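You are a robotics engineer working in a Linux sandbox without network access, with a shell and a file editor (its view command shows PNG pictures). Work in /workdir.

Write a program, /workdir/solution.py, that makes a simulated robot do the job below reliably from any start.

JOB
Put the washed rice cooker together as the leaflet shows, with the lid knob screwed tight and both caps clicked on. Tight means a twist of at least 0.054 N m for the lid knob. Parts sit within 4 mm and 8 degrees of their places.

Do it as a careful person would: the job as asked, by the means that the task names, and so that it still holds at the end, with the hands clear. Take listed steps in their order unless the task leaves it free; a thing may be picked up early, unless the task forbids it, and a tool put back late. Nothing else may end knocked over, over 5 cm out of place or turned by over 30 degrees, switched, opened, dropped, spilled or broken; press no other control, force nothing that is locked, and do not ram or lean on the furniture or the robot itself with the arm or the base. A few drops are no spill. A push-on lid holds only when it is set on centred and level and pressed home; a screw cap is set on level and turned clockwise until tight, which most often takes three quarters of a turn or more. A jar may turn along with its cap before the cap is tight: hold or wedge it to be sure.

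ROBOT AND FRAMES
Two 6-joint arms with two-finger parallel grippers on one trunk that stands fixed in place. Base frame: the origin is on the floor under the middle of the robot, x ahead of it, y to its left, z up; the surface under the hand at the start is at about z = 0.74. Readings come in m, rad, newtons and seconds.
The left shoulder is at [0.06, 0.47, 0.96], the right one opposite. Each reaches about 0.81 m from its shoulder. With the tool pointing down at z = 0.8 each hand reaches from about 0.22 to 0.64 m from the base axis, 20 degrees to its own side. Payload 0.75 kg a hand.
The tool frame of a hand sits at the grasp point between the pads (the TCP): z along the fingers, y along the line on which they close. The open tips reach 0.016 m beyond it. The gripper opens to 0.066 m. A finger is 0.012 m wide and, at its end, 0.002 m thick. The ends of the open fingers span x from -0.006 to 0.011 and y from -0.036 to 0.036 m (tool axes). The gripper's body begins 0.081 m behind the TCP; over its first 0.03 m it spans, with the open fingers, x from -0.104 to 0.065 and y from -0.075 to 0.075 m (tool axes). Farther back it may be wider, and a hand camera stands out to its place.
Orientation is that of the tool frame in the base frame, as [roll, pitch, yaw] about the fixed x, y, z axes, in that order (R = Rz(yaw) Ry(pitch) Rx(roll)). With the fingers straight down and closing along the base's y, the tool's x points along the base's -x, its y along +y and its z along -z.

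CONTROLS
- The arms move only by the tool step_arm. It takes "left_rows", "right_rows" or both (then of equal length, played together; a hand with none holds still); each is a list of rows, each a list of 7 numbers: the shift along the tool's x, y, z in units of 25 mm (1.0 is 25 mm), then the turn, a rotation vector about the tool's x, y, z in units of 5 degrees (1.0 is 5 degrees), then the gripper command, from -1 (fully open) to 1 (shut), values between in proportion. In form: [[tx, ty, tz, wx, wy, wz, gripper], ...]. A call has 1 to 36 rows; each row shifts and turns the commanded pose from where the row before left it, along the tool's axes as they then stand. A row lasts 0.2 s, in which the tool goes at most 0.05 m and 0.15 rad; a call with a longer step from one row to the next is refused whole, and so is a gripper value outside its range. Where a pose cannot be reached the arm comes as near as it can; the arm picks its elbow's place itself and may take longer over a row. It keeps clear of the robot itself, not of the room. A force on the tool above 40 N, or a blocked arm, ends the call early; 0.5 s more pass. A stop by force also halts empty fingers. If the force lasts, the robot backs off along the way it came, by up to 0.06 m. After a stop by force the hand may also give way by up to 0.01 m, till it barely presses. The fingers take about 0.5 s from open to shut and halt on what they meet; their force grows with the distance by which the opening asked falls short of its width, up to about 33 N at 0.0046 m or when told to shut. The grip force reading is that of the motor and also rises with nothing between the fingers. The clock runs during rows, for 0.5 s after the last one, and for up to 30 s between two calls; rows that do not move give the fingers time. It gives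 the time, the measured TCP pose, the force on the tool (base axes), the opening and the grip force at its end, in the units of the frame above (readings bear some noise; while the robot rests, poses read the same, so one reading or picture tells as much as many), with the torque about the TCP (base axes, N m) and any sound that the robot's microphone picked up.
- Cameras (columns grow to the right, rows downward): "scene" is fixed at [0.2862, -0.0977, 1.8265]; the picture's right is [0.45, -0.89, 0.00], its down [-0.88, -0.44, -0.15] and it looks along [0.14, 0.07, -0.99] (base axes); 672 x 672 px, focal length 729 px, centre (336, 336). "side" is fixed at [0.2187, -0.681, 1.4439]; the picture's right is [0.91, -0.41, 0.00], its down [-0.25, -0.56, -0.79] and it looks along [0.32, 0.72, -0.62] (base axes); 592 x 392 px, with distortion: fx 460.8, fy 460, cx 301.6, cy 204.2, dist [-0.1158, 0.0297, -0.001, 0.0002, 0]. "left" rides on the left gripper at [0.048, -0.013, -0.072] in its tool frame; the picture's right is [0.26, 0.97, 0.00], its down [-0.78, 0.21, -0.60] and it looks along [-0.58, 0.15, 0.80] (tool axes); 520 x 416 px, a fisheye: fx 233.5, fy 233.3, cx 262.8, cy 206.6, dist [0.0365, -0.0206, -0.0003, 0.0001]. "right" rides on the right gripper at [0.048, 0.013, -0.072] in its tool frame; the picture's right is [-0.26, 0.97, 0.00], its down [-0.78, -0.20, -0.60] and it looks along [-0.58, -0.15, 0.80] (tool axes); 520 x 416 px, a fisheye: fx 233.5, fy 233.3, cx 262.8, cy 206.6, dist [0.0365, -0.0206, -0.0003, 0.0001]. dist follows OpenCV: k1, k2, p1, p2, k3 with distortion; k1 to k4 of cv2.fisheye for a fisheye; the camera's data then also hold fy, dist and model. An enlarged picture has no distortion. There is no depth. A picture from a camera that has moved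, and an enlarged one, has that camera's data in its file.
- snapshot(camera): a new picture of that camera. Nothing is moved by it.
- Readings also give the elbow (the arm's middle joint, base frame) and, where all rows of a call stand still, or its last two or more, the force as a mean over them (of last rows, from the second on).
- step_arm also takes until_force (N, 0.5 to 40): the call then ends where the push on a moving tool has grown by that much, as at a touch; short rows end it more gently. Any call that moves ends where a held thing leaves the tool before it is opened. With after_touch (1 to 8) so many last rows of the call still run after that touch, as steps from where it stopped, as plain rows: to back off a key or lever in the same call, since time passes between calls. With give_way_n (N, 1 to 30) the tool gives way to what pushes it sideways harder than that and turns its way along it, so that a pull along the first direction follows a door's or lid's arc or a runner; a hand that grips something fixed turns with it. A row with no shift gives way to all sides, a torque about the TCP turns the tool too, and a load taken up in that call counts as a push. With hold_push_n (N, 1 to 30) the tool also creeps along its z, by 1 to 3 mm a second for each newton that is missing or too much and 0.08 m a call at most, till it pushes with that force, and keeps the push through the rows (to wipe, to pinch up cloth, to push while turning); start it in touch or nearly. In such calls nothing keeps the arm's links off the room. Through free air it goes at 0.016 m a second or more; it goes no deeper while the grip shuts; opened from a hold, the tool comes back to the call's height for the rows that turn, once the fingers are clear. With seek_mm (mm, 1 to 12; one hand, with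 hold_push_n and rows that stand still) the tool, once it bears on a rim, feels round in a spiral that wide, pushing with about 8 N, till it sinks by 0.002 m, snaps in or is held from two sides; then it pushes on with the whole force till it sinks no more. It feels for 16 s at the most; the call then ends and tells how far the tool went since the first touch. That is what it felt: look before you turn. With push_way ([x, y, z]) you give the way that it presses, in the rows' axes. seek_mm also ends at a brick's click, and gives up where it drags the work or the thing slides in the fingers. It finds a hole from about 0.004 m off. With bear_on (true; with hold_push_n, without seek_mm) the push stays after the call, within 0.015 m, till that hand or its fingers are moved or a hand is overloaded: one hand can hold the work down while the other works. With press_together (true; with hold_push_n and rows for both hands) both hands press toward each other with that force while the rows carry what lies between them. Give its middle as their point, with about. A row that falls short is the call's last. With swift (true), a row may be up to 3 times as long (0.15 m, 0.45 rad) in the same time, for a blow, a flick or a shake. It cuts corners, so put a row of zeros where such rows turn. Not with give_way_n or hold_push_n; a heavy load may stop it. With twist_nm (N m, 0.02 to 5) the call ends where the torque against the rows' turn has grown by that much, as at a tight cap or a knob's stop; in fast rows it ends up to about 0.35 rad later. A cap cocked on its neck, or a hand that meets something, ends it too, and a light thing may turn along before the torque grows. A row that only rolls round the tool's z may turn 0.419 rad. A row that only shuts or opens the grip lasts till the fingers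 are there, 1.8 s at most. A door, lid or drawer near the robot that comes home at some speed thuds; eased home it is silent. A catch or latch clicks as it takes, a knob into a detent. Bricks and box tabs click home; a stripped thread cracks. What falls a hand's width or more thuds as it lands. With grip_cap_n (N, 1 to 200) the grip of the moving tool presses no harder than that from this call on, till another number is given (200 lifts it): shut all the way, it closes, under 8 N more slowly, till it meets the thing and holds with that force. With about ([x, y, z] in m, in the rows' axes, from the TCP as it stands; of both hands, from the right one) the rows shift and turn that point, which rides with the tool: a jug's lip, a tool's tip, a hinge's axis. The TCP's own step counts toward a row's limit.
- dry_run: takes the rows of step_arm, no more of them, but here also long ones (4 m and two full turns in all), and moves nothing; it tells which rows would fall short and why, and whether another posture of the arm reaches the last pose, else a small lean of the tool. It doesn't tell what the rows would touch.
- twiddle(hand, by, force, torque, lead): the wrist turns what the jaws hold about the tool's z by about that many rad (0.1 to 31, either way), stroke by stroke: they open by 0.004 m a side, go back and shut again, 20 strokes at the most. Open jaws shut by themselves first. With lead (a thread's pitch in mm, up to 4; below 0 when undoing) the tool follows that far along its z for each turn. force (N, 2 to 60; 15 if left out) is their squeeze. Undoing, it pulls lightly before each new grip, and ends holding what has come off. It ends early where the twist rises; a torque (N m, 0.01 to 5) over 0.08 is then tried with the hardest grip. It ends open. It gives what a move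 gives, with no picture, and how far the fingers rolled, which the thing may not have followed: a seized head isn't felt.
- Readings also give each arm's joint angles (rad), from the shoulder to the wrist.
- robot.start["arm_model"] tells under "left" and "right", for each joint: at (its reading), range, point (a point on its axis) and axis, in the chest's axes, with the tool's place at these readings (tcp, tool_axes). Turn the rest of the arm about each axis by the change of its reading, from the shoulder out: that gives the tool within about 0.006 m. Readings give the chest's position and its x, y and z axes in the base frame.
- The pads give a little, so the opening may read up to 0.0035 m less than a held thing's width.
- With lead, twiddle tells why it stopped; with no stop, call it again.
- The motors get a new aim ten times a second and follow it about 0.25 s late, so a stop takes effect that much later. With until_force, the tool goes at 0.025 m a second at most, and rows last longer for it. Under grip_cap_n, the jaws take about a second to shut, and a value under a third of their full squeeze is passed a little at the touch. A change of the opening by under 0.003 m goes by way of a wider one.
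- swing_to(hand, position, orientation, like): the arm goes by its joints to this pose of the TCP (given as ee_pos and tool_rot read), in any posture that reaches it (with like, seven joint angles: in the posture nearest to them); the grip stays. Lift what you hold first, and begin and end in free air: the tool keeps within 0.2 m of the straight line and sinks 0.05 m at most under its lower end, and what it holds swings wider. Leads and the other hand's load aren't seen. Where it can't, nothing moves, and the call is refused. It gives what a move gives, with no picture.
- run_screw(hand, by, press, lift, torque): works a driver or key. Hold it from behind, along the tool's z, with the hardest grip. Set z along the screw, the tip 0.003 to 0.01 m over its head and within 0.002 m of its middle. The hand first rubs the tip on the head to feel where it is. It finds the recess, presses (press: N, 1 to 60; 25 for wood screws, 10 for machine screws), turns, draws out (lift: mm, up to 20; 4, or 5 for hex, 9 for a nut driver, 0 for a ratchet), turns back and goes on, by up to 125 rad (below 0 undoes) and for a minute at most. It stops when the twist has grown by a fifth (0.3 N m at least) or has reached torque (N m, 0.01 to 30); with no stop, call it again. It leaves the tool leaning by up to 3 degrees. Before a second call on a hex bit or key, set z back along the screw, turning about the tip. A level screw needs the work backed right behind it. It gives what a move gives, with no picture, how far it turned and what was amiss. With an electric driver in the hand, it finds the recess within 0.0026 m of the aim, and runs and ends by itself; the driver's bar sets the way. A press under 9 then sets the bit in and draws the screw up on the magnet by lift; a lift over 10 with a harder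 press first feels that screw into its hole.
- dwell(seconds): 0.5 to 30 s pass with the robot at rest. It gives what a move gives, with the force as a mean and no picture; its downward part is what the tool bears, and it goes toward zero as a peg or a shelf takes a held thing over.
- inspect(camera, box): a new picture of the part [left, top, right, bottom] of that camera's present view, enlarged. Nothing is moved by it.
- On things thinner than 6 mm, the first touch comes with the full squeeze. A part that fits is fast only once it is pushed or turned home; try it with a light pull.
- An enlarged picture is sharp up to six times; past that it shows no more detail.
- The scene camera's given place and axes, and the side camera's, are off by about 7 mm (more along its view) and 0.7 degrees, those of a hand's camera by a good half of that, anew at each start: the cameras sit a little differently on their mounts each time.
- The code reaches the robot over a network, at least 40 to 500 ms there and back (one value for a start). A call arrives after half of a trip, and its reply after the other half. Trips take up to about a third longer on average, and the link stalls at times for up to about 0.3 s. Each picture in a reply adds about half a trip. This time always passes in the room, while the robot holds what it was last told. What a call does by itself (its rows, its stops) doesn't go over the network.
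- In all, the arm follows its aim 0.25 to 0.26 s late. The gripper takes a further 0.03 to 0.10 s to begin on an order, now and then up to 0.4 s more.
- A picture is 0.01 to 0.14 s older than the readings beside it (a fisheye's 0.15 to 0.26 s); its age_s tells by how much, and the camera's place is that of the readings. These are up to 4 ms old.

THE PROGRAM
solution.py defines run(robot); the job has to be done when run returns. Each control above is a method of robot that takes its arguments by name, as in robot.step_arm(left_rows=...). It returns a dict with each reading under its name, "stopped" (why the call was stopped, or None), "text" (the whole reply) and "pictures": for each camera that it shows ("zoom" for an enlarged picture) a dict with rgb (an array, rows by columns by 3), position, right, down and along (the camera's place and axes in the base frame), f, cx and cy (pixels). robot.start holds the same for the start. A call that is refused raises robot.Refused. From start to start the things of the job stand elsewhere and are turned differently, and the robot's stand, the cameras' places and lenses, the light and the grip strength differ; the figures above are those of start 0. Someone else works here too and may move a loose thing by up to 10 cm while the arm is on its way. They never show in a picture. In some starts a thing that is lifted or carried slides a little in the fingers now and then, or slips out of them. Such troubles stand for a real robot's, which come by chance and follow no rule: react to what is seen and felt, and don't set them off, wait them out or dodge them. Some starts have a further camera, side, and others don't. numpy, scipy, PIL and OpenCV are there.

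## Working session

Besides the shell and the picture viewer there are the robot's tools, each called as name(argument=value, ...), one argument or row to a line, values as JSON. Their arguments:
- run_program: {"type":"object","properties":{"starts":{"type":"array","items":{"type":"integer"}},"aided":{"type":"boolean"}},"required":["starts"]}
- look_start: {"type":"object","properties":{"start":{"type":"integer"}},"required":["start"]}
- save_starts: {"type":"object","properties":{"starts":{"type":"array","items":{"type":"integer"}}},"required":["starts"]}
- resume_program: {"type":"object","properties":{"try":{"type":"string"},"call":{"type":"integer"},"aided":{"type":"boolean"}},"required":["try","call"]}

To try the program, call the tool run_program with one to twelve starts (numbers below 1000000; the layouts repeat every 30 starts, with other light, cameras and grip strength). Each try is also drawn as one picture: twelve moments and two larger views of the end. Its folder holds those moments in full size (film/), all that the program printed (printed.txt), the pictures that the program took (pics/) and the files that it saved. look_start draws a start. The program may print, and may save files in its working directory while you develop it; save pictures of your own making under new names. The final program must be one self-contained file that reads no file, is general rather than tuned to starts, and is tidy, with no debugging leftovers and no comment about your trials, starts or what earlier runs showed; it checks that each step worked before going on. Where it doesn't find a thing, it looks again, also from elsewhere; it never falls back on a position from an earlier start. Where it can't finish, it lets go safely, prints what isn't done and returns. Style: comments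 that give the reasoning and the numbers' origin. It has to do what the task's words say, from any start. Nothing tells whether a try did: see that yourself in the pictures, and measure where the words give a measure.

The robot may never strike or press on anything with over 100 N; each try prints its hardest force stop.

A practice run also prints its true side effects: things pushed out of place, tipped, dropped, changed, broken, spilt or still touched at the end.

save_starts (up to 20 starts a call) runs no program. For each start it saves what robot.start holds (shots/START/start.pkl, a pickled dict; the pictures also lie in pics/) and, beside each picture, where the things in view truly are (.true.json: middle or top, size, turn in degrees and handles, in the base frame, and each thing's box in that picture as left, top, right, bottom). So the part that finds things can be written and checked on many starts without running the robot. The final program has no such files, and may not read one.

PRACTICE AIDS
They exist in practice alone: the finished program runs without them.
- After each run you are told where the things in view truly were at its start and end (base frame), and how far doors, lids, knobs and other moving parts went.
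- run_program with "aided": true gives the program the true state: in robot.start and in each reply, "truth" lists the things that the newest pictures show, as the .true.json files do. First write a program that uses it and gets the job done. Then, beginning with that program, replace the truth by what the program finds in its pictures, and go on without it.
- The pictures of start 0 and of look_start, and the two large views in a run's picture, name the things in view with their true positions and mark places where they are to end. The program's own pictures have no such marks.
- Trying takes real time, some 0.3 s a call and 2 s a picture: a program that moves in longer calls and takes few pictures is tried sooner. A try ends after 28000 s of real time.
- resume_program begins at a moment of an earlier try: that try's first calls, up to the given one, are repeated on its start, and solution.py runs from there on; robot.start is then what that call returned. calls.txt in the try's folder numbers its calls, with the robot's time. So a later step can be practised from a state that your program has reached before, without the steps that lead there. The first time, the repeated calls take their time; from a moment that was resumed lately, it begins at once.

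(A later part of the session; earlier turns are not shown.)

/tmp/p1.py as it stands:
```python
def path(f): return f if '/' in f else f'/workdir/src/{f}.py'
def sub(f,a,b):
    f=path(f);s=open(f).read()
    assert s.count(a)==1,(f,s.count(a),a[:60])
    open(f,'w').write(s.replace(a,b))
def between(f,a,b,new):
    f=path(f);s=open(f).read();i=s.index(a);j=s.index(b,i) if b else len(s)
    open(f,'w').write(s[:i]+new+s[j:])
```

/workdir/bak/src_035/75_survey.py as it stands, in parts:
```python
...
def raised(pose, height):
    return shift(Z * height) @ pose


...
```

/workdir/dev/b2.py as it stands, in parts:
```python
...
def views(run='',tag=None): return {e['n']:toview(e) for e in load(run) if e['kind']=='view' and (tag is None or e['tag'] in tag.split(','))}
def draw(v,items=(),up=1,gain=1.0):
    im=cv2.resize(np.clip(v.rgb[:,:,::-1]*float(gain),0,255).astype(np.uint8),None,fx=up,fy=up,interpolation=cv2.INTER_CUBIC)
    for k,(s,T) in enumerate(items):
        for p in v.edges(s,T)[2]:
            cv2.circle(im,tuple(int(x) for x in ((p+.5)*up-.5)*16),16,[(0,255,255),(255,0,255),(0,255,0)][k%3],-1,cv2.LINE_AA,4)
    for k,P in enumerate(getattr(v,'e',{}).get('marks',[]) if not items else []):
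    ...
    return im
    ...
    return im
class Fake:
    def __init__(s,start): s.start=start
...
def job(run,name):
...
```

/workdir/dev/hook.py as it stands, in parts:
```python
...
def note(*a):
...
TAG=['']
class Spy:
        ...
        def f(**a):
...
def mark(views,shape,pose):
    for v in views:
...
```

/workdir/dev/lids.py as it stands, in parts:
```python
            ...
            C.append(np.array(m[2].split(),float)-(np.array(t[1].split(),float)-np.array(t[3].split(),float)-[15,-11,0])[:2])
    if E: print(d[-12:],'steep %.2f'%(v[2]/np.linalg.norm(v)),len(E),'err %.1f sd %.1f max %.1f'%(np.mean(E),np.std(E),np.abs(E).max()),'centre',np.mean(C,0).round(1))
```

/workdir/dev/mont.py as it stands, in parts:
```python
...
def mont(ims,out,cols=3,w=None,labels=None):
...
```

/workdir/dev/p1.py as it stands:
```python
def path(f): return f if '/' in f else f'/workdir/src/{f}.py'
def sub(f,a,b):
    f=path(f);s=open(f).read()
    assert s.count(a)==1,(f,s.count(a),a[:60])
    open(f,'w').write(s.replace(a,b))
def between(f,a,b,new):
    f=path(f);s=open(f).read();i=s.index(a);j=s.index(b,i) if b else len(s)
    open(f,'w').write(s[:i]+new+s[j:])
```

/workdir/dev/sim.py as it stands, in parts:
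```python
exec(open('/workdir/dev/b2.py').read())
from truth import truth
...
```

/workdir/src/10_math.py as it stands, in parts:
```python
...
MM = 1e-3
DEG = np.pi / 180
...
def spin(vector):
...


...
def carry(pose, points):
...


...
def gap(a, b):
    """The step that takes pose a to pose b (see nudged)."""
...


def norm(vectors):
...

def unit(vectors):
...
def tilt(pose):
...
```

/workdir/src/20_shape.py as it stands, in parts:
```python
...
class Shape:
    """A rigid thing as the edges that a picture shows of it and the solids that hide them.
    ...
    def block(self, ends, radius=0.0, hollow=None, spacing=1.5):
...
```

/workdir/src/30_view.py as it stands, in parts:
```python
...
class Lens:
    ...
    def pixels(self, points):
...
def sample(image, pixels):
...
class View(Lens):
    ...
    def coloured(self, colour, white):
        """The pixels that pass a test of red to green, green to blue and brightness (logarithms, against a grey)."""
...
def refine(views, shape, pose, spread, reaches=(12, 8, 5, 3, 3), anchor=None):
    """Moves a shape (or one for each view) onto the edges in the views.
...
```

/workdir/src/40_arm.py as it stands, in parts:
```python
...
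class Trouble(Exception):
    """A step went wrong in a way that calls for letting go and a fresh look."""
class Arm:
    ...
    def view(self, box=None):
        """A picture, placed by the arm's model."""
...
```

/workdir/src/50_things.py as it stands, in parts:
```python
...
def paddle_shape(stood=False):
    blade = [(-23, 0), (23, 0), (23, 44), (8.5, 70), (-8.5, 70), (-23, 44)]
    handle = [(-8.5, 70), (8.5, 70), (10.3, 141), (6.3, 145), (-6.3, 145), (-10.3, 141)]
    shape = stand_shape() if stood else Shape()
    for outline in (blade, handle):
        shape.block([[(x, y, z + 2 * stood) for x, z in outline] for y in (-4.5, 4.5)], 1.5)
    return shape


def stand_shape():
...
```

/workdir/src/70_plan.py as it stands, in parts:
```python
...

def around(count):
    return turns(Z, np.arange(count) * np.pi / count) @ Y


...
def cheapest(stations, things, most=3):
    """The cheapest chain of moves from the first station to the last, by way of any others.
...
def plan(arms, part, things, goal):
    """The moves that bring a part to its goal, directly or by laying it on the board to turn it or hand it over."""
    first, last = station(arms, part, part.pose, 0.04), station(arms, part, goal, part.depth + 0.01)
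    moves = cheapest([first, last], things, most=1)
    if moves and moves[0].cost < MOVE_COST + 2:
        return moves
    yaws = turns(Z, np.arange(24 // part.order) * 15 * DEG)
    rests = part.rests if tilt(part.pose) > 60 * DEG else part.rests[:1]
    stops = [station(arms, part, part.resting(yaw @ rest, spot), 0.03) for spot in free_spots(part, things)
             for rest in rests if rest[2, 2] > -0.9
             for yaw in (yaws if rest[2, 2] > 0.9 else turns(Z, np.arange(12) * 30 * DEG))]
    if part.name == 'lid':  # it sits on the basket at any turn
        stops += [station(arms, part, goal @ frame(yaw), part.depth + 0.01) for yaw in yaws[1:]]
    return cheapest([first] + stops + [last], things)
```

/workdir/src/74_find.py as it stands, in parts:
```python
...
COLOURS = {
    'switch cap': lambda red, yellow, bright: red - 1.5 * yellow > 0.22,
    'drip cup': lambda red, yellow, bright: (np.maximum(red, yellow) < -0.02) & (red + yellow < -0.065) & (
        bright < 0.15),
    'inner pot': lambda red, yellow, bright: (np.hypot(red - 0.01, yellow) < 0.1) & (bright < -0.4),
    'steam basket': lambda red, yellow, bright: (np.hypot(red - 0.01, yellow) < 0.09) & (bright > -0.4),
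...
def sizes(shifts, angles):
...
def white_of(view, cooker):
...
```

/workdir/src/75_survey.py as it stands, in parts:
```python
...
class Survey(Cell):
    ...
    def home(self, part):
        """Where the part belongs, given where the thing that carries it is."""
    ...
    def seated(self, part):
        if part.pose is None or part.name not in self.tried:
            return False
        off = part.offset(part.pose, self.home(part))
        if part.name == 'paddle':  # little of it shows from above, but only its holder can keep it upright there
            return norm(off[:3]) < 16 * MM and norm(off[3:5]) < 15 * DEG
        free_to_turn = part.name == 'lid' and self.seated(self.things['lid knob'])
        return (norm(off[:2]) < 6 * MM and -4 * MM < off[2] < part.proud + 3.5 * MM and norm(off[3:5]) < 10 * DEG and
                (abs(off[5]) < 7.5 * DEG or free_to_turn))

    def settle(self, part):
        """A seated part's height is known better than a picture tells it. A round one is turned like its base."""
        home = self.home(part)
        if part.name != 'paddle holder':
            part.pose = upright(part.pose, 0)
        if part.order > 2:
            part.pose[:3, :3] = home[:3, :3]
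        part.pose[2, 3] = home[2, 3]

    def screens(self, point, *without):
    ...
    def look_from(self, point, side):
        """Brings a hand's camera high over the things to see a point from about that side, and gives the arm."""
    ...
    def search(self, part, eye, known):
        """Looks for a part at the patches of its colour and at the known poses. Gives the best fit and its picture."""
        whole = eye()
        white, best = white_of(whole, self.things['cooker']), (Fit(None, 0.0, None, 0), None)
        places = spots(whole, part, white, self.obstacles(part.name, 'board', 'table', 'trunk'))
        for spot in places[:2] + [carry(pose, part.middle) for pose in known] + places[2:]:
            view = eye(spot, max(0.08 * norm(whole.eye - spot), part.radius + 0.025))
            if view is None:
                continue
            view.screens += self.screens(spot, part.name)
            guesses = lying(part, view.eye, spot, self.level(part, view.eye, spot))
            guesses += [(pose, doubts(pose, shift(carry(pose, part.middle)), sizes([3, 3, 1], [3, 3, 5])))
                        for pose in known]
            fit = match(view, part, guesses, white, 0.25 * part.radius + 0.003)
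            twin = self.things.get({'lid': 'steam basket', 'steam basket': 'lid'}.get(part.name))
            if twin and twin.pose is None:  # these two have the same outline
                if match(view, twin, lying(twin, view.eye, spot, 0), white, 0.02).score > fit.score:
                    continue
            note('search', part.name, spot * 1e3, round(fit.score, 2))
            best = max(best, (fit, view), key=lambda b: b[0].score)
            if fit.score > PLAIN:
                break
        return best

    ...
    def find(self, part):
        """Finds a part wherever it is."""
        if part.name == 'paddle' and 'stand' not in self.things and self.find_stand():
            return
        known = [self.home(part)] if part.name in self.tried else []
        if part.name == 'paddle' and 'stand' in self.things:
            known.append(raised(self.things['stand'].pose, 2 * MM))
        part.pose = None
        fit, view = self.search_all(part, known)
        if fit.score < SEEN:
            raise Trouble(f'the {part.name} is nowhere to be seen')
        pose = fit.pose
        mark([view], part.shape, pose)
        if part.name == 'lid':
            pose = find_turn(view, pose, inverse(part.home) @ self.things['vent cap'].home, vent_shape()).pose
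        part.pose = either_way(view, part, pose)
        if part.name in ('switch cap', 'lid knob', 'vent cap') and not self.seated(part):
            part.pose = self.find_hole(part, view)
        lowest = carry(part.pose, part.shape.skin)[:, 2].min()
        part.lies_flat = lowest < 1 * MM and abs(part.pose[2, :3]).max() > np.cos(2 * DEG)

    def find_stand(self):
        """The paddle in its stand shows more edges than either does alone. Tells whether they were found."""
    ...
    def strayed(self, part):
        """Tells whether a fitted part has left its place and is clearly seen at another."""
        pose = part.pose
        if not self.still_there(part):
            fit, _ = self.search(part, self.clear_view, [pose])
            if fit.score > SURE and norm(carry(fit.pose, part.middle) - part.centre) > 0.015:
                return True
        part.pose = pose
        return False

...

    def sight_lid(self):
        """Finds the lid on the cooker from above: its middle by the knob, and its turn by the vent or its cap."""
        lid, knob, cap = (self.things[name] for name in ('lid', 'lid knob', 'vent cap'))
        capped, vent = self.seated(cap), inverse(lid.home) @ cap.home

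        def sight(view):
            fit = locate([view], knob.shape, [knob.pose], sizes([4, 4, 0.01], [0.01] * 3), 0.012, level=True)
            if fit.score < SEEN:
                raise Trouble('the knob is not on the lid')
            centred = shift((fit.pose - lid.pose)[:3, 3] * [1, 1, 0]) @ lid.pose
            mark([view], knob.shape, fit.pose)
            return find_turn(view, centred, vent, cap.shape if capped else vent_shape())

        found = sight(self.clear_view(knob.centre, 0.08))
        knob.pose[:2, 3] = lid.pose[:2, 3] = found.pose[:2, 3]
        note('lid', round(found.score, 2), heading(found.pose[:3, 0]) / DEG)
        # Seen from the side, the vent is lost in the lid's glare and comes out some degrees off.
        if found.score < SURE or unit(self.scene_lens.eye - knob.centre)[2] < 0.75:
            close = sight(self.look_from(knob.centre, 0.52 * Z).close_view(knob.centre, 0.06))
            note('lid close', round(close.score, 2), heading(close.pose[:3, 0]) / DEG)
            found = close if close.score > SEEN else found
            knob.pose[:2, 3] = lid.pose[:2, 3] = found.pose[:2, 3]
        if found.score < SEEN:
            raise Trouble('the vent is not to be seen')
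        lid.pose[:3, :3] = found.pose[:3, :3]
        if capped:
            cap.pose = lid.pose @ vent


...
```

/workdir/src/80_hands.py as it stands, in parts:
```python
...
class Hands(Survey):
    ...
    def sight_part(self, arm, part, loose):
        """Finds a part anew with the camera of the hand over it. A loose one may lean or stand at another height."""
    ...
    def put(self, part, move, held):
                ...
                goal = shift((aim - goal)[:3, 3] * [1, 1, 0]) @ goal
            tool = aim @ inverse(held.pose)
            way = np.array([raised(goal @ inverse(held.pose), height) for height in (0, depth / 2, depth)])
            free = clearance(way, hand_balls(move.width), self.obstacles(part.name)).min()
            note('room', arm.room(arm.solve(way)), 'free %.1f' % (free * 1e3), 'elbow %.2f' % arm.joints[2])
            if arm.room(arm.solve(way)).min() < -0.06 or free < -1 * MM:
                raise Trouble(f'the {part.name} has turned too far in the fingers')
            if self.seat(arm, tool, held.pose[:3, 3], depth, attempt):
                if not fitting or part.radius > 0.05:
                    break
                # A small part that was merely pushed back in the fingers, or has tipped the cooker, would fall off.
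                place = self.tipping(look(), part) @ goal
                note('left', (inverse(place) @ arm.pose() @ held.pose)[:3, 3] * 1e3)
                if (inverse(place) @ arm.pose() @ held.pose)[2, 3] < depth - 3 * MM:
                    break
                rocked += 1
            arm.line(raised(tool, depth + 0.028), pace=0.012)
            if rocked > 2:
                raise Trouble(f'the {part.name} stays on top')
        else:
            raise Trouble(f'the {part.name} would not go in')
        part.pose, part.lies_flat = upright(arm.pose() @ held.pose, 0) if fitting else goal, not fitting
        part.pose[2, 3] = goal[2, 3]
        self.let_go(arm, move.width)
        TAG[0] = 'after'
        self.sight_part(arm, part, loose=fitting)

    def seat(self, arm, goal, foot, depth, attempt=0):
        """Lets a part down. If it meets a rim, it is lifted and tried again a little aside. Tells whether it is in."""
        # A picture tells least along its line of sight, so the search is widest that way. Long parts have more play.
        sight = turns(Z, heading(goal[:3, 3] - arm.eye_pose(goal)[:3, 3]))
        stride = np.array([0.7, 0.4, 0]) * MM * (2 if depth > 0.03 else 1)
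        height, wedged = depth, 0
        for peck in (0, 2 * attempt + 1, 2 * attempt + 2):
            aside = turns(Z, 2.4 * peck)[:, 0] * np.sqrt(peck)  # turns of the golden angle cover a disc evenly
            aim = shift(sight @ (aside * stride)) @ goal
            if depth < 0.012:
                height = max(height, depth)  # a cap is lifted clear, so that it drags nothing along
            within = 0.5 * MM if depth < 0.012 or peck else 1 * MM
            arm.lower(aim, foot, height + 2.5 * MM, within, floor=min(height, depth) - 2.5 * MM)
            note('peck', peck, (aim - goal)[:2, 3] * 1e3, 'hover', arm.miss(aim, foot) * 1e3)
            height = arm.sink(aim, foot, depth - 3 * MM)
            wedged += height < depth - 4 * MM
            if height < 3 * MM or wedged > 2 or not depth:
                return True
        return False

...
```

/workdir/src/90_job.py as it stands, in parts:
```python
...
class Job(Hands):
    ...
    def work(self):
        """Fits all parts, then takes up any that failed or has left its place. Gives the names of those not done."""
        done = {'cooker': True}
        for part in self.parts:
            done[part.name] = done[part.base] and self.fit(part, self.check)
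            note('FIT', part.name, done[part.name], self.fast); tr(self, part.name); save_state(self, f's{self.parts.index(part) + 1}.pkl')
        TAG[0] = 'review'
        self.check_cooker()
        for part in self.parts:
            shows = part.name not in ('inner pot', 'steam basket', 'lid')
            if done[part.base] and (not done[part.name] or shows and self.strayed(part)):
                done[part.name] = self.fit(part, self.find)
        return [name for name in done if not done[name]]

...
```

View /workdir/v/a.png

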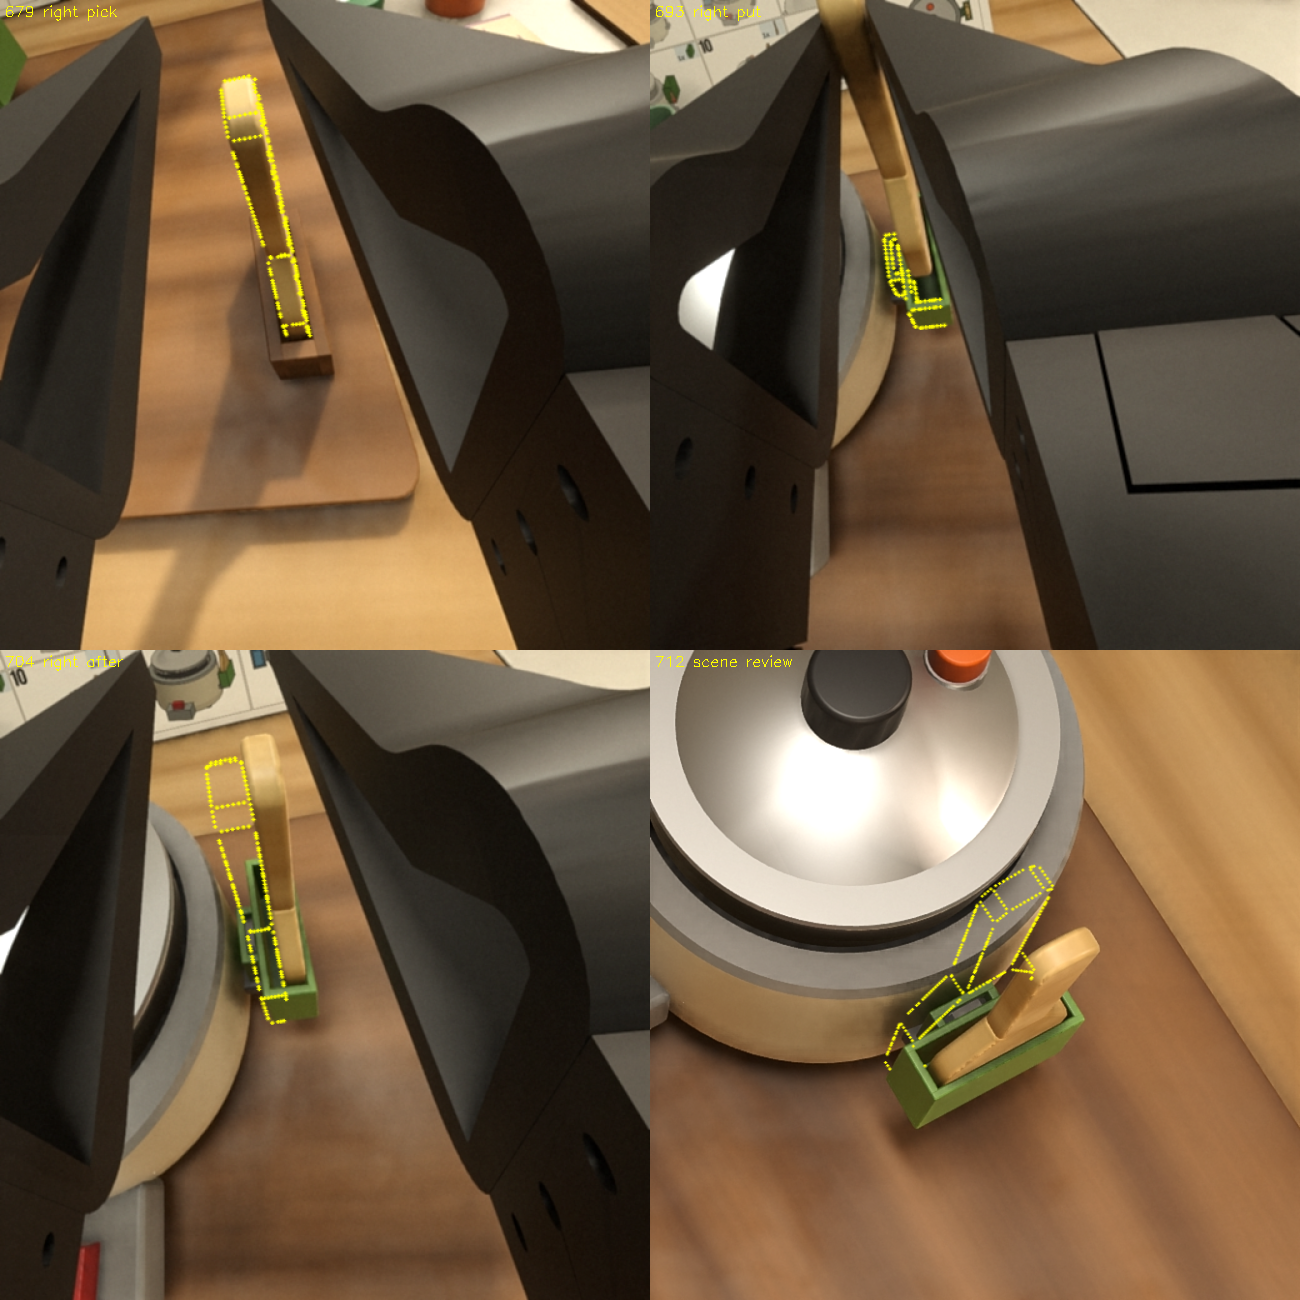

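```bash
cd /workdir; cat > /tmp/e.py <<'EOF'
exec(open('/workdir/dev/p1.py').read())
sub('50_things','''    blade = [(-23, 0), (23, 0), (23, 44), (8.5, 70), (-8.5, 70), (-23, 44)]
    handle = [(-8.5, 70), (8.5, 70), (10.3, 141), (6.3, 145), (-6.3, 145), (-10.3, 141)]
    shape = stand_shape() if stood else Shape()
    for outline in (blade, handle):
        shape.block([[(x, y, z + 2 * stood) for x, z in outline] for y in (-4.5, 4.5)], 1.5)
''','''    blade, handle = [(17.3, 0), (23, 13.5), (23, 45), (9, 69.5)], [(9, 69.5), (10.5, 139), (8.8, 143.2), (4.5, 145)]
    shape = stand_shape() if stood else Shape()
    for side in (blade, handle):
        outline = side + [(-x, z) for x, z in side[::-1]]
        shape.block([[(x, y, z + 2 * stood) for x, z in outline] for y in (-4.5, 4.5)], 1.5)
''')
EOF
python3 /tmp/e.py
cat > /tmp/p2.py <<'EOF'
exec(open('/workdir/dev/b2.py').read())
import re,os
ims=[];labs=[]
def test(c,view,tag):
    paddle,holder=c.things['paddle'],c.things['paddle holder']
    foot=c.home(paddle);paddle.pose=foot
    view.screens=c.screens(paddle.centre)
    fits=[refine([view],paddle.shape,foot@spin(X*lean*DEG),sizes([1.5,1.5,0.5],[1.5,1.5,2]),(9,6,4,3)) for lean in range(-4,11,2)]
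    fit=max(fits,key=lambda f:f.score)
    white=white_of(view,c.things['cooker'])
    mouth=carry(holder.pose,np.array([(x,y,42) for x in range(-20,21,4) for y in (-3,0,3)])*MM)
    green=sample(view.coloured(COLOURS['paddle holder'],white),view.pixels(mouth)).mean()
    g=gap(foot,fit.pose)
    print(tag,'score %.2f n %d green %.2f'%(fit.score,fit.count,green),g[:3]*1e3,g[3:]/DEG,'steep %.2f'%unit(view.eye-paddle.centre)[2],end=' ')
    ims.append(draw(view,[(paddle.shape,fit.pose)]));labs.append(tag)
for d in sorted(glob.glob('runs/04[2-6]*/s9.pkl')):
    run=d.split('/')[1];txt=open(f'runs/{run}/notes.txt').read()
    m=re.search(r'\[(\d+) \d+s\] check paddle [0-9]',txt[txt.index('FIT paddle True'):]) if 'FIT paddle True' in txt else None
    if not m or not os.path.exists(f'runs/{run}/log2.pkl'): continue
    c=job(run,'s9');V=views(run)
    test(c,V[int(m.group(1))],run)
    print(re.findall(r'truth paddle rice padd .*? (t\d+)',txt)[-1:],end=' | ')
    e=re.search(r'\[(\d+) \d+s\] cooker',txt[txt.index('FIT paddle holder'):])
    test(c,V[int(e.group(1))],'empty');print()
mont(ims[:24],'v/a.png',6,320,labs[:24])
EOF
(ulimit -v 3500000; timeout 500 python3 /tmp/p2.py)
```

```text
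Traceback (most recent call last):
  File "/tmp/p2.py", line 20, in <module>
    c=job(run,'s9');V=views(run)
  File "<string>", line 37, in job
  File "/workdir/src/90_job.py", line 15, in __init__
    self.mishaps = Trouble, robot.Refused, ValueError, cv2.error  # the last two: a picture that yields no fit
                            ^^^^^^^^^^^^^
AttributeError: 'Fake' object has no attribute 'Refused'
```

View /workdir/v/a.png

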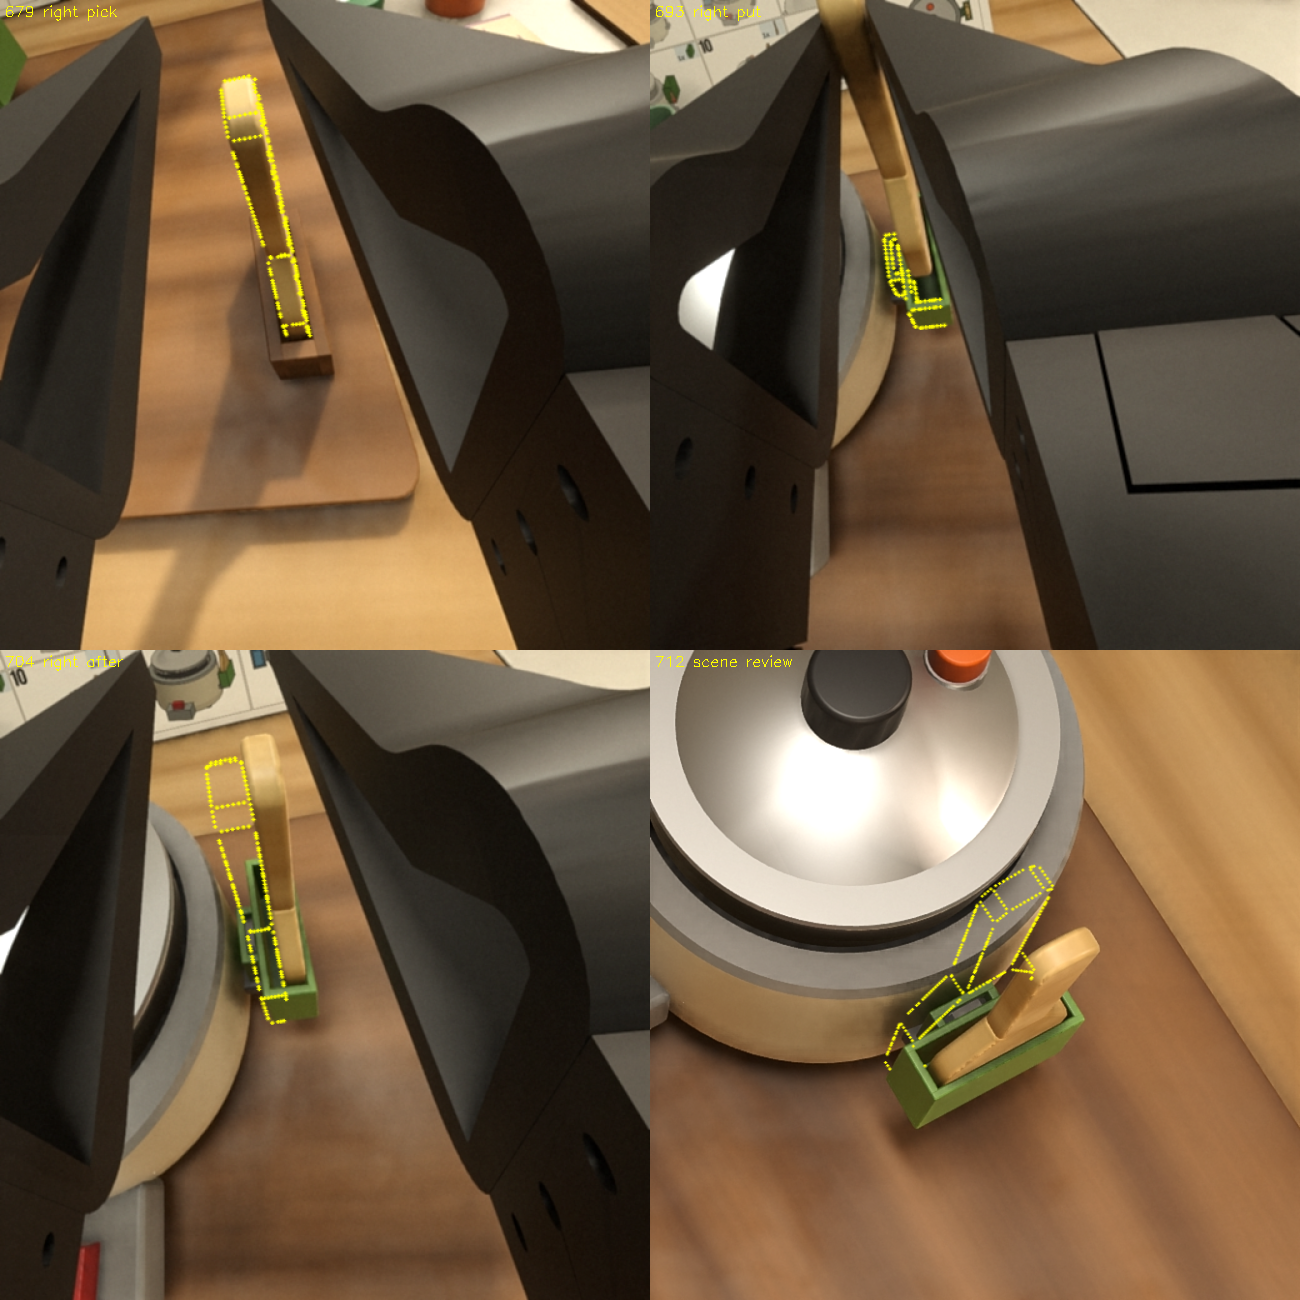

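```bash
cd /workdir; sed -i 's/^class Fake:$/class Fake:\n    Refused=KeyError/' dev/b2.py; (ulimit -v 3500000; timeout 560 python3 /tmp/p2.py)
```

```text
042_start101 score 0.46 n 257 green 0.02 [-0.2 -0.3 -0. ] [ 0.4 -0.4 -1.8] steep 0.89 ['t1'] | empty score 0.11 n 229 green 1.00 [ 0.3  1.  -0. ] [ 4.7  0.9 -0.6] steep 0.89 
042_start103 score 0.33 n 267 green 0.03 [-0.8 -0.3 -0. ] [ 2.8 -0.5 -1.9] steep 0.92 ['t3'] | empty score 0.18 n 122 green 1.00 [-0.7  0.2 -0. ] [ 1.7 -0.5  0.3] steep 0.92 
042_start233 score 0.38 n 334 green 0.00 [ 0.7 -1.2 -0.1] [1.2 0.1 1.2] steep 0.68 ['t0'] | empty score 0.09 n 301 green 1.00 [-0.9 -1.7 -0.2] [11.1  0.1  0.3] steep 0.68 
042_start92 score 0.41 n 266 green 0.03 [ 0.8 -0.2  0. ] [ 2.  -0.6 -1.3] steep 0.97 ['t2'] | empty score 0.28 n 158 green 1.00 [-0.1 -0.5  0. ] [-5.2  0.4  1.1] steep 0.97 
042_start98 score 0.49 n 266 green 0.33 [-1.2 -0.8 -0. ] [ 1.2 -0.4 -0.7] steep 0.95 ['t1'] | empty score 0.26 n 138 green 1.00 [-0.7  2.6 -0. ] [12.  -0.6 -0.2] steep 0.95 
043_start134 score 0.43 n 247 green 0.03 [-0.7 -0.3 -0. ] [ 2.3  0.1 -1. ] steep 0.94 ['t2'] | empty score 0.15 n 201 green 1.00 [-1.1 -1.4 -0. ] [-3.9  1.1  1.5] steep 0.94 
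043_start136 score 0.40 n 262 green 0.00 [-0.1 -0.4 -0. ] [ 1.  -0.1 -2.1] steep 0.89 ['t1'] | empty score 0.14 n 219 green 1.00 [ 1.2 -0.5  0.1] [ 1.2 -0.4 -0.1] steep 0.89 
043_start137 score 0.40 n 263 green 0.05 [-1.3 -0.4 -0.1] [ 2.2 -0.2  0.7] steep 0.90 ['t2'] | empty score 0.27 n 163 green 1.00 [ 0. -1.  0.] [-5.9  0.5  0.5] steep 0.90 
043_start138 score 0.40 n 254 green 0.00 [-0.6  0.1 -0.1] [ 0.7  0.5 -0.5] steep 0.91 ['t1'] | empty score 0.13 n 201 green 1.00 [-0.8 -2.1  0. ] [-4.9  1.2  4. ] steep 0.91 
043_start139 score 0.40 n 261 green 0.03 [-0.4 -0.1 -0. ] [ 2.6 -0.3 -0.4] steep 0.90 ['t3'] | empty score 0.12 n 227 green 1.00 [-0.9 -0.1 -0. ] [ 2.8  1.4 -0.2] steep 0.90 
043_start140 score 0.33 n 298 green 0.00 [ 1.  1. -0.] [ 2.   0.4 -1.3] steep 0.88 ['t2'] | empty score 0.20 n 110 green 1.00 [-0.4  0.1 -0. ] [-2.3 -0.9  0.1] steep 0.88 
043_start141 score 0.35 n 248 green 0.00 [-1.3  1.5 -0. ] [ 1.3 -0.3 -2.6] steep 0.97 ['t1'] | empty score 0.28 n 152 green 1.00 [ 0.  -0.8 -0. ] [1.7 0.2 0.8] steep 0.97 
043_start142 score 0.45 n 251 green 0.04 [-1.5  0.6 -0.1] [ 2.5 -0.3 -1.6] steep 0.92 ['t3'] | empty score 0.28 n 152 green 1.00 [0.1 0.5 0. ] [-5.2  0.3 -0.1] steep 0.92 
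043_start222 score 0.37 n 317 green 0.00 [-0.7  0.2 -0.1] [ 2.1 -0.1  2.4] steep 0.56 ['t1'] | empty score 0.08 n 305 green 1.00 [-1.5  0.9  0.1] [-0.4  0.5  0.3] steep 0.56 
043_start225 score 0.40 n 319 green 0.00 [-0.8 -0.2 -0.1] [ 2.5 -0.4  2.2] steep 0.59 ['t2'] | empty score 0.08 n 302 green 1.00 [ 0.4 -0.7 -0.1] [10.1  0.4  0.3] steep 0.59 
044_start120 score 0.41 n 244 green 0.08 [ 0.2 -0.4  0. ] [ 1.5 -0.6  1.2] steep 0.91 ['t1'] | empty score 0.24 n 161 green 1.00 [1.6 0.5 0.1] [4.5 0.6 0.9] steep 0.91 
044_start144 score 0.40 n 267 green 0.07 [-1.1  0.3 -0.1] [ 4.5 -0.6 -3.2] steep 0.94 ['t3'] | empty score 0.24 n 176 green 1.00 [-0.2  0.1  0. ] [-5.5  0.1  0.4] steep 0.94 
044_start145 score 0.35 n 260 green 0.00 [-0.5  0.4 -0. ] [ 2.6  0.  -0.7] steep 0.94 ['t3'] | empty score 0.15 n 196 green 1.00 [-0.4 -0.9  0. ] [-4.1 -0.   1.8] steep 0.94 
044_start146 score 0.40 n 275 green 0.03 [-0.9 -0.9 -0. ] [ 1.3  0.5 -1.7] steep 0.87 ['t1'] | empty score 0.15 n 171 green 1.00 [-0.7  0.4 -0.1] [ 1.2 -0.4 -0.1] steep 0.87 
044_start147 score 0.41 n 243 green 0.00 [ 0.4  0.5 -0. ] [ 1.2  0.2 -0.5] steep 0.96 ['t1'] | empty score 0.19 n 180 green 1.00 [0.2 0.1 0. ] [-3.  -0.3  2.2] steep 0.96 
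044_start148 score 0.38 n 236 green 0.01 [ 0.4 -0.1 -0. ] [ 2.2  0.2 -0.4] steep 0.98 ['t2'] | empty score 0.17 n 174 green 1.00 [ 0.1  3.1 -0. ] [-3.1  0.2 -0.4] steep 0.98 
044_start149 score 0.42 n 231 green 0.00 [-0.5  1.7 -0.1] [2.9 0.2 1.6] steep 0.99 ['t3'] | empty score 0.23 n 162 green 1.00 [-0.1 -4.3  0.1] [-6.4 -0.  -0.5] steep 0.99 
044_start222 score 0.14 n 360 green 0.09 [ 1.3 -1.7 -0.2] [ 5.9 -0.6  0.6] steep 0.57 ['t2'] | empty score 0.07 n 307 green 1.00 [-0.5 -1.  -0.1] [-3.2  1.   0.1] steep 0.57 
046_start318 score 0.38 n 247 green 0.00 [-0.3  0.2 -0. ] [ 1.8 -0.5 -0.6] steep 0.94 ['t2'] | empty score 0.14 n 153 green 1.00 [-0.1 -0.1 -0. ] [ 2.5 -1.  -0. ] steep 0.94 
046_start321 score 0.39 n 237 green 0.00 [0.7 1.  0. ] [ 3.5 -0.2  1.5] steep 0.94 ['t3'] | empty score 0.21 n 169 green 1.00 [-0.1  1.6  0. ] [ 9.4 -0.4  0.3] steep 0.94 
```

View /workdir/v/a.png

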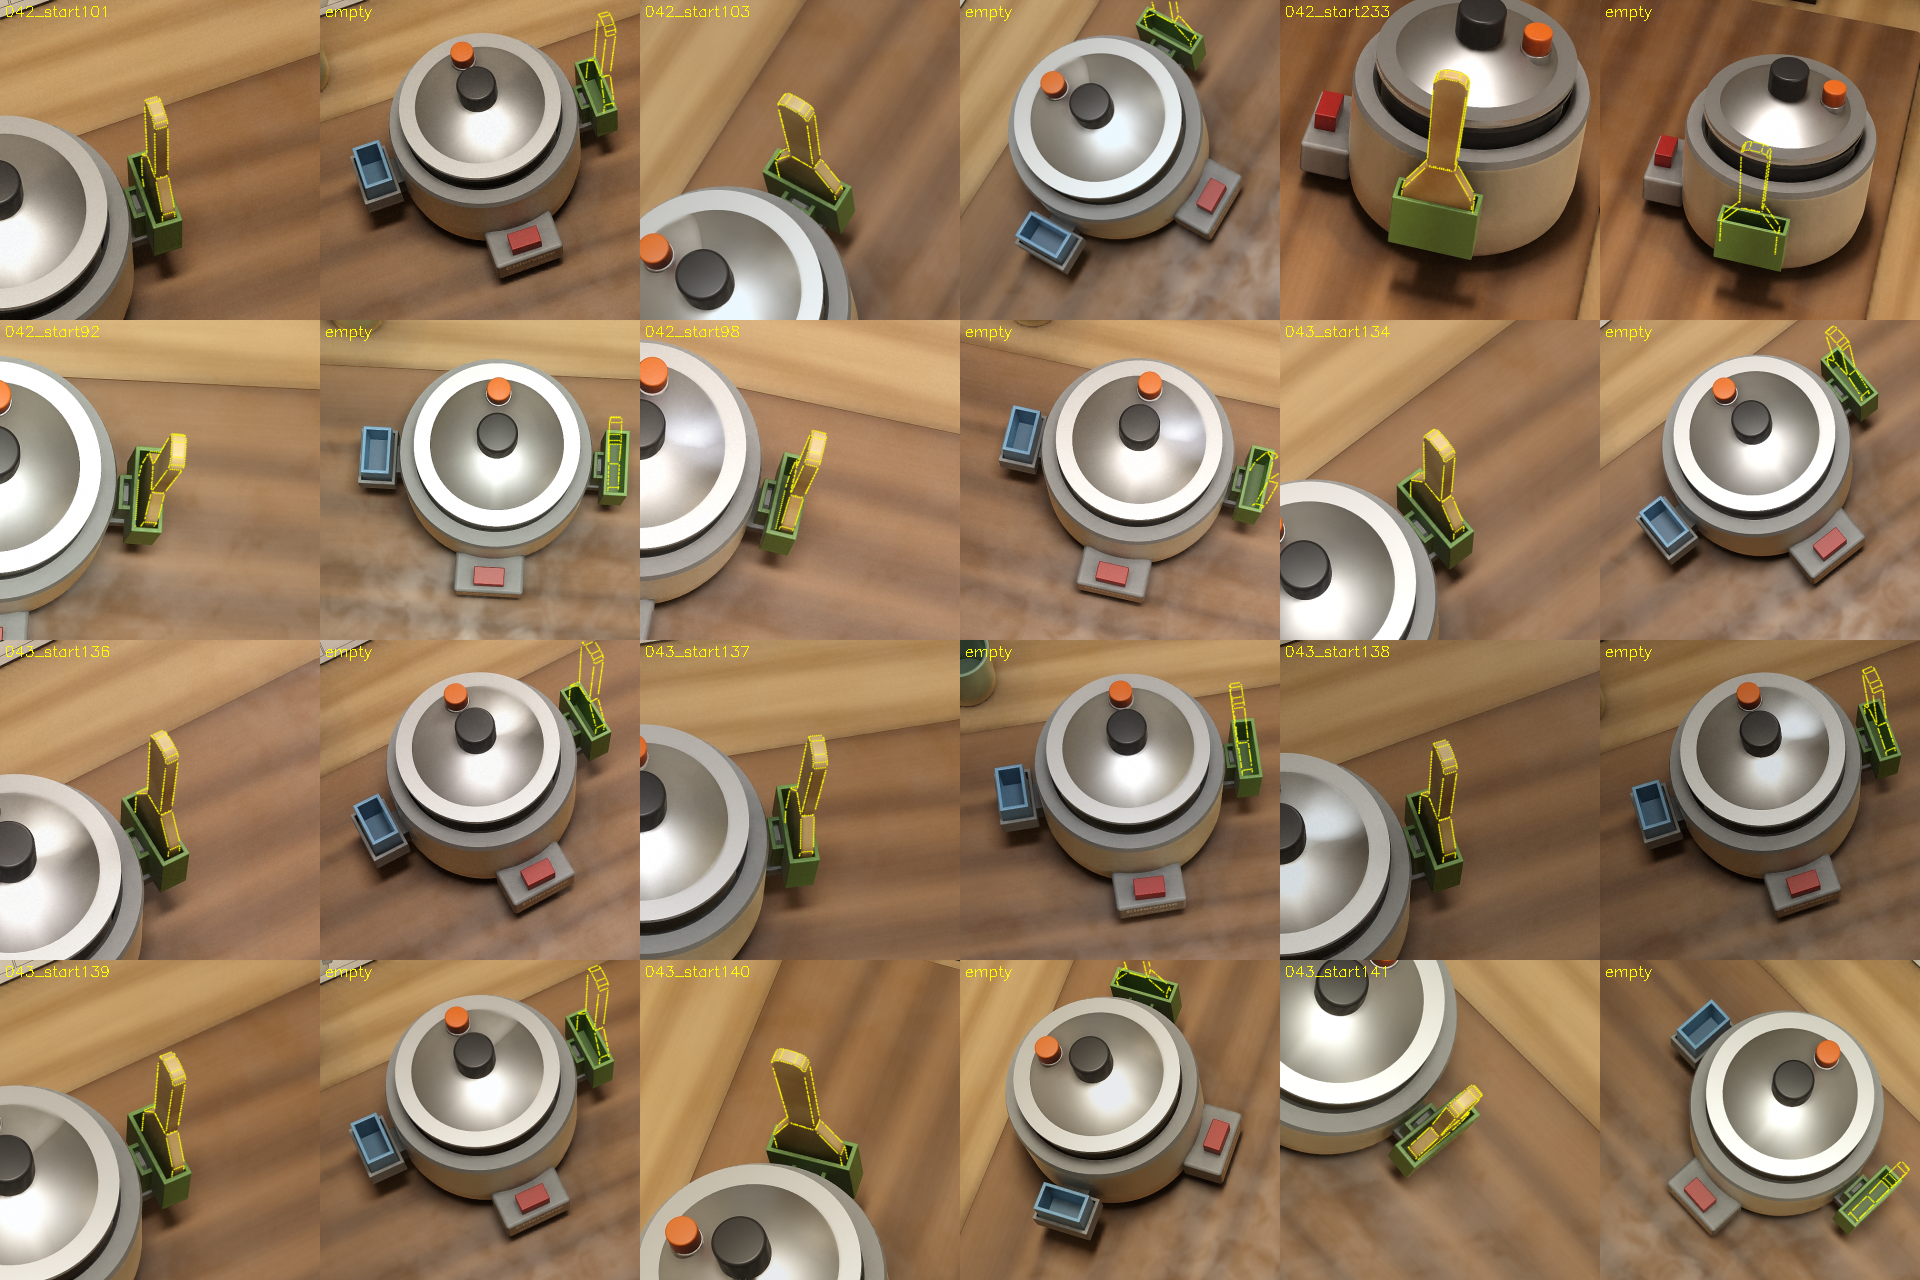

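```bash
cd /workdir; cat > /tmp/e.py <<'EOF'
exec(open('/workdir/dev/p1.py').read())
sub('75_survey','''        if part.name == 'paddle':  # little of it shows from above, but only its holder can keep it upright there
            return norm(off[:3]) < 16 * MM and norm(off[3:5]) < 15 * DEG
        free_to_turn''','''        if part.name == 'paddle':  # it has room to lean by 10 degrees, and its middle then stands 6 mm out
            return norm(off[:3]) < 8 * MM and norm(off[3:5]) < 5.3 * DEG
        free_to_turn''')
sub('75_survey','''            view = eye(spot, max(0.08 * norm(whole.eye - spot), part.radius + 0.025))
            if view is None:
                continue
''','''            view = eye(spot, max(0.08 * norm(whole.eye - spot), part.radius + 0.025, part.radius + astray))
            if view is None:
                continue
''')
sub('75_survey','''        for spot in places[:2] + [carry''','''        astray = part.radius * (0.65 if part.name == 'paddle' else 0.25) + 0.003  # a spot may be on blade or handle
        for spot in places[:2] + [carry''')
sub('75_survey','''guesses, white, 0.25 * part.radius + 0.003)''','''guesses, white, astray)''')
sub('75_survey','''        if part.name == 'paddle' and 'stand' not in self.things and self.find_stand():
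            return
        known = [self.home(part)] if part.name in self.tried else []
        if part.name == 'paddle' and 'stand' in self.things:
            known.append(raised(self.things['stand'].pose, 2 * MM))
        part.pose = None
''','''        known = [self.home(part)] if part.name in self.tried else []
        if part.name == 'paddle':
            if known and self.sight_paddle() or 'stand' not in self.things and self.find_stand():
                return
            known = [raised(self.things['stand'].pose, 2 * MM)] if 'stand' in self.things else []
        part.pose = None
''')
sub('75_survey','''        """Tells whether a fitted part has left its place and is clearly seen at another."""
        pose = part.pose
''','''        """Tells whether a fitted part has left its place and is clearly seen at another."""
        if part.name == 'paddle':
            return not self.sight_paddle()
        pose = part.pose
''')
sub('75_survey','''    def sight_lid(self):
''','''    def sight_paddle(self):
        """Tells whether the paddle is in its holder, and finds how it leans there.

        Its edges run so near the holder's that an empty one may pass for it. But that is green inside.
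        """
        paddle, holder = self.things['paddle'], self.things['paddle holder']
        mouth = carry(holder.pose, np.array([(x, y, 42) for x in range(-20, 21, 4) for y in (-3, 0, 3)]) * MM)
        paddle.pose, spread = self.home(paddle), sizes([1.5, 1.5, 0.5], [1.5, 1.5, 2])
        for by_hand in (False, True):
            eye = self.look_from(holder.centre, -0.9 * holder.pose[:3, 1]).close_view if by_hand else self.clear_view
            view = eye(paddle.centre, 0.1)
            view.screens += self.screens(paddle.centre)
            green = view.coloured(COLOURS[holder.name], white_of(view, self.things['cooker']))
            note('green', sample(green, view.pixels(mouth)).mean())
            if sample(green, view.pixels(mouth)).mean() > 0.7:  # it is 1 when empty, and 0.3 at most otherwise
                paddle.pose = None
                return False
            fit = max((refine([view], paddle.shape, paddle.pose @ spin(X * lean * DEG), spread, (9, 6, 4, 3))
                       for lean in range(-4, 11, 2)), key=lambda f: f.score)
            note('paddle', round(fit.score, 2), gap(paddle.pose, fit.pose) * 1e3); mark([view], paddle.shape, fit.pose)
            if fit.score > 0.3:
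                paddle.pose, paddle.lies_flat = fit.pose, False
                break
        return True

    def sight_lid(self):
''')
sub('80_hands','''                if not fitting or part.radius > 0.05:
                    break
                # A small part that was merely pushed back in the fingers, or has tipped the cooker, would fall off.
''','''                if not fitting or part.name in STACK:
                    break
                # A part that was merely pushed back in the fingers, or has tipped the cooker, would fall off.
''')
sub('80_hands','''        TAG[0] = 'after'
        self.sight_part(arm, part, loose=fitting)
''','''        TAG[0] = 'after'
        if not fitting or part.name != 'paddle':
            self.sight_part(arm, part, loose=fitting)
        elif not self.sight_paddle():
            raise Trouble('the paddle is not in its holder')
''')
sub('80_hands','''            wedged += height < depth - 4 * MM
''','''            wedged += height < depth - (12 if depth > 0.03 else 4) * MM  # less than that may be the arm's own give
''')
sub('90_job','''            shows = part.name not in ('inner pot', 'steam basket', 'lid')
            if done[part.base] and (not done[part.name] or shows and self.strayed(part)):
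''','''            if done[part.base] and (not done[part.name] or part.name not in STACK and self.strayed(part)):
''')
sub('70_plan','''def around(count):''','''STACK = 'inner pot', 'steam basket', 'lid'  # each covers the one before it


def around(count):''')
sub('70_plan','''    moves = cheapest([first, last], things, most=1)
''','''    if part.name == 'switch cap':  # a leaning hand's camera tells too roughly how far off its thin blade is
        for _, putting in last:
            putting.cost += ((np.pi - tilt(putting.tools)) / (22 * DEG)) ** 4
    moves = cheapest([first, last], things, most=1)
''')
EOF
python3 /tmp/e.py; cat dev/sim.py; grep -n "def screens" -A4 src/75_survey.py; grep -h "SAVED s8" runs/04[3-6]*/notes.txt -H | cut -c1-80; cat exp/e17.py
```

```text
exec(open('/workdir/dev/b2.py').read())
from truth import truth
LONG={'pot':'inner pot','basket':'steam basket','lid':'lid','cup':'drip cup','holder':'paddle holder','paddle':'paddle','knob':'lid knob','vent':'vent cap','switch':'switch cap'}
PARTS=make_parts()
def true_pose(part,t,c):
    R=turns(Z,(t['yaw']+90)*DEG);tl=t['tilt']*DEG
    if t['tilt']==90: R=R@turn((X if part.name=='paddle holder' else Y)*tl)
    elif t['tilt']>5: R=turn(Y*tl*(1 if part.name=='lid' else -1))@R
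    return frame(R,np.array(t['centre'])-c-R@part.middle)
def layout(n):
    d=truth(n);c=np.r_[np.array(d['cooker']['centre'][:2])-[-.015,.011],.75]
    ce=Cell(Fake(pickle.load(open(f'/workdir/shots/{n}/start.pkl','rb'))))
    for a in ce.arms: a.base=shift(-c);a.set_errors(a.errors)
    for p in PARTS:
        k=[k for k in LONG if LONG[k]==p.name][0];ce.things[p.name]=p.at(true_pose(p,d[k],c))
    ce.things['stand']=Thing('stand',stand_shape(),shift([-.16,-.276,0]))
    ce.things['trunk']=Thing('trunk', Shape().block(cuboid(-200, 195, -700, 700, 500, 820), spacing=0),ce.arms[0].base)
    return ce
def desc(m):
    f=lambda T:'%d@%d'%((np.pi-tilt(T))/DEG,heading(T[:3,2])/DEG)
    return f"{m.arm.name[0].upper()}w{m.width*1e3:.0f}:{f(m.pick)}>{f(m.drop)}({m.cost:.0f})"
if __name__=='__main__':
    print([(p.name,p.grasps.shape[:2]) for p in PARTS])
    for n in [int(a) for a in sys.argv[1:]] or range(30):
        ce=layout(n);s=f'{n}';t=time.time()
        for p in PARTS:
            p=ce.things[p.name];ms=plan(ce.arms,p,ce.obstacles(p.name),shift(Z*p.proud)@p.home);s+=f' |{p.name.split()[-1][:3]} '+(' '.join(desc(m) for m in ms) or 'NONE');p.pose=p.home
        print(s,'%.0fs'%(time.time()-t),flush=True)
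39:    def screens(self, point, *without):
40-        return [(t.shape, t.pose) for t in self.obstacles('table', 'board', 'trunk', *without)
41-                if norm(t.centre - point) < t.radius + 0.15]
42-
43-    def clear_view(self, point=None, radius=None):
runs/043_start134/notes.txt:[740 1924s] SAVED s8.pkl after call 740
runs/043_start136/notes.txt:[702 2051s] SAVED s8.pkl after call 702
runs/043_start137/notes.txt:[604 1516s] SAVED s8.pkl after call 604
runs/043_start138/notes.txt:[947 2201s] SAVED s8.pkl after call 947
runs/043_start139/notes.txt:[950 2350s] SAVED s8.pkl after call 950
runs/043_start140/notes.txt:[612 1584s] SAVED s8.pkl after call 612
runs/043_start141/notes.txt:[750 1904s] SAVED s8.pkl after call 750
runs/043_start142/notes.txt:[694 1737s] SAVED s8.pkl after call 694
runs/043_start222/notes.txt:[593 1685s] SAVED s8.pkl after call 593
runs/043_start225/notes.txt:[408 721s] SAVED s8.pkl after call 408
runs/044_start120/notes.txt:[1175 2521s] SAVED s8.pkl after call 1175
runs/044_start144/notes.txt:[1042 2316s] SAVED s8.pkl after call 1042
runs/044_start145/notes.txt:[674 1821s] SAVED s8.pkl after call 674
runs/044_start146/notes.txt:[732 2062s] SAVED s8.pkl after call 732
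runs/044_start147/notes.txt:[693 1745s] SAVED s8.pkl after call 693
runs/044_start148/notes.txt:[659 1661s] SAVED s8.pkl after call 659
runs/044_start149/notes.txt:[698 1955s] SAVED s8.pkl after call 698
runs/044_start222/notes.txt:[908 2481s] SAVED s8.pkl after call 908
runs/046_start318/notes.txt:[586 919s] SAVED s8.pkl after call 586
runs/046_start321/notes.txt:[674 1161s] SAVED s8.pkl after call 674
import os
def experiment(robot):
    c=Job(robot);a=c.arms[0];var=int(os.getcwd().split('start')[-1])%2
    for b in c.arms: b.follow([c.rest_joints(b)])
    q0=np.array([0.7,0.72,0.78,0.1,0.9,0.2])
    V=[[('plain',1,2,{}),('until',1,2,dict(until_force=40)),('give',1,2,dict(give_way_n=30)),('twist',1,2,dict(twist_nm=5))],
       [('split',4,2,{}),('rest0',1,0,{}),('rest8',1,8,{}),('swift',1,2,dict(swift=True))]][var]
    for name,split,rest,opt in V:
        a.follow([q0-0.05*SHOULDER,q0]);aim=a.joints+a.lead;aim[1]-=0.008;last=a.joints+a.lead;Zs=[];Rs=[]
        for s,n in((1,16),(-1,16),(1,10)):
            for k in range(n):
                aim=aim+ELBOW*3e-3*s
                P=a.links(np.linspace(last,aim,split+1)-a.sag(aim))[2];last=aim
                try: a.send([a.row(gap(np.eye(4),inverse(p)@q)) for p,q in zip(P,P[1:])]+[a.row()]*rest,**opt)
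                except (Trouble,robot.Refused) as e: note(e)
                Zs.append(a.reply['left_joint angles'][3]*1e3);Rs.append(a.reply['left_joint angles'][5]*1e3)
        a.lead=aim-a.joints;a.lead=np.clip(a.lead,-a.play(a.joints),a.play(a.joints))
        print(name,'elbow',' '.join('%d'%round(x) for x in np.diff(Zs)));print(name,'wrist',' '.join('%d'%round(x) for x in np.diff(Rs)))
```

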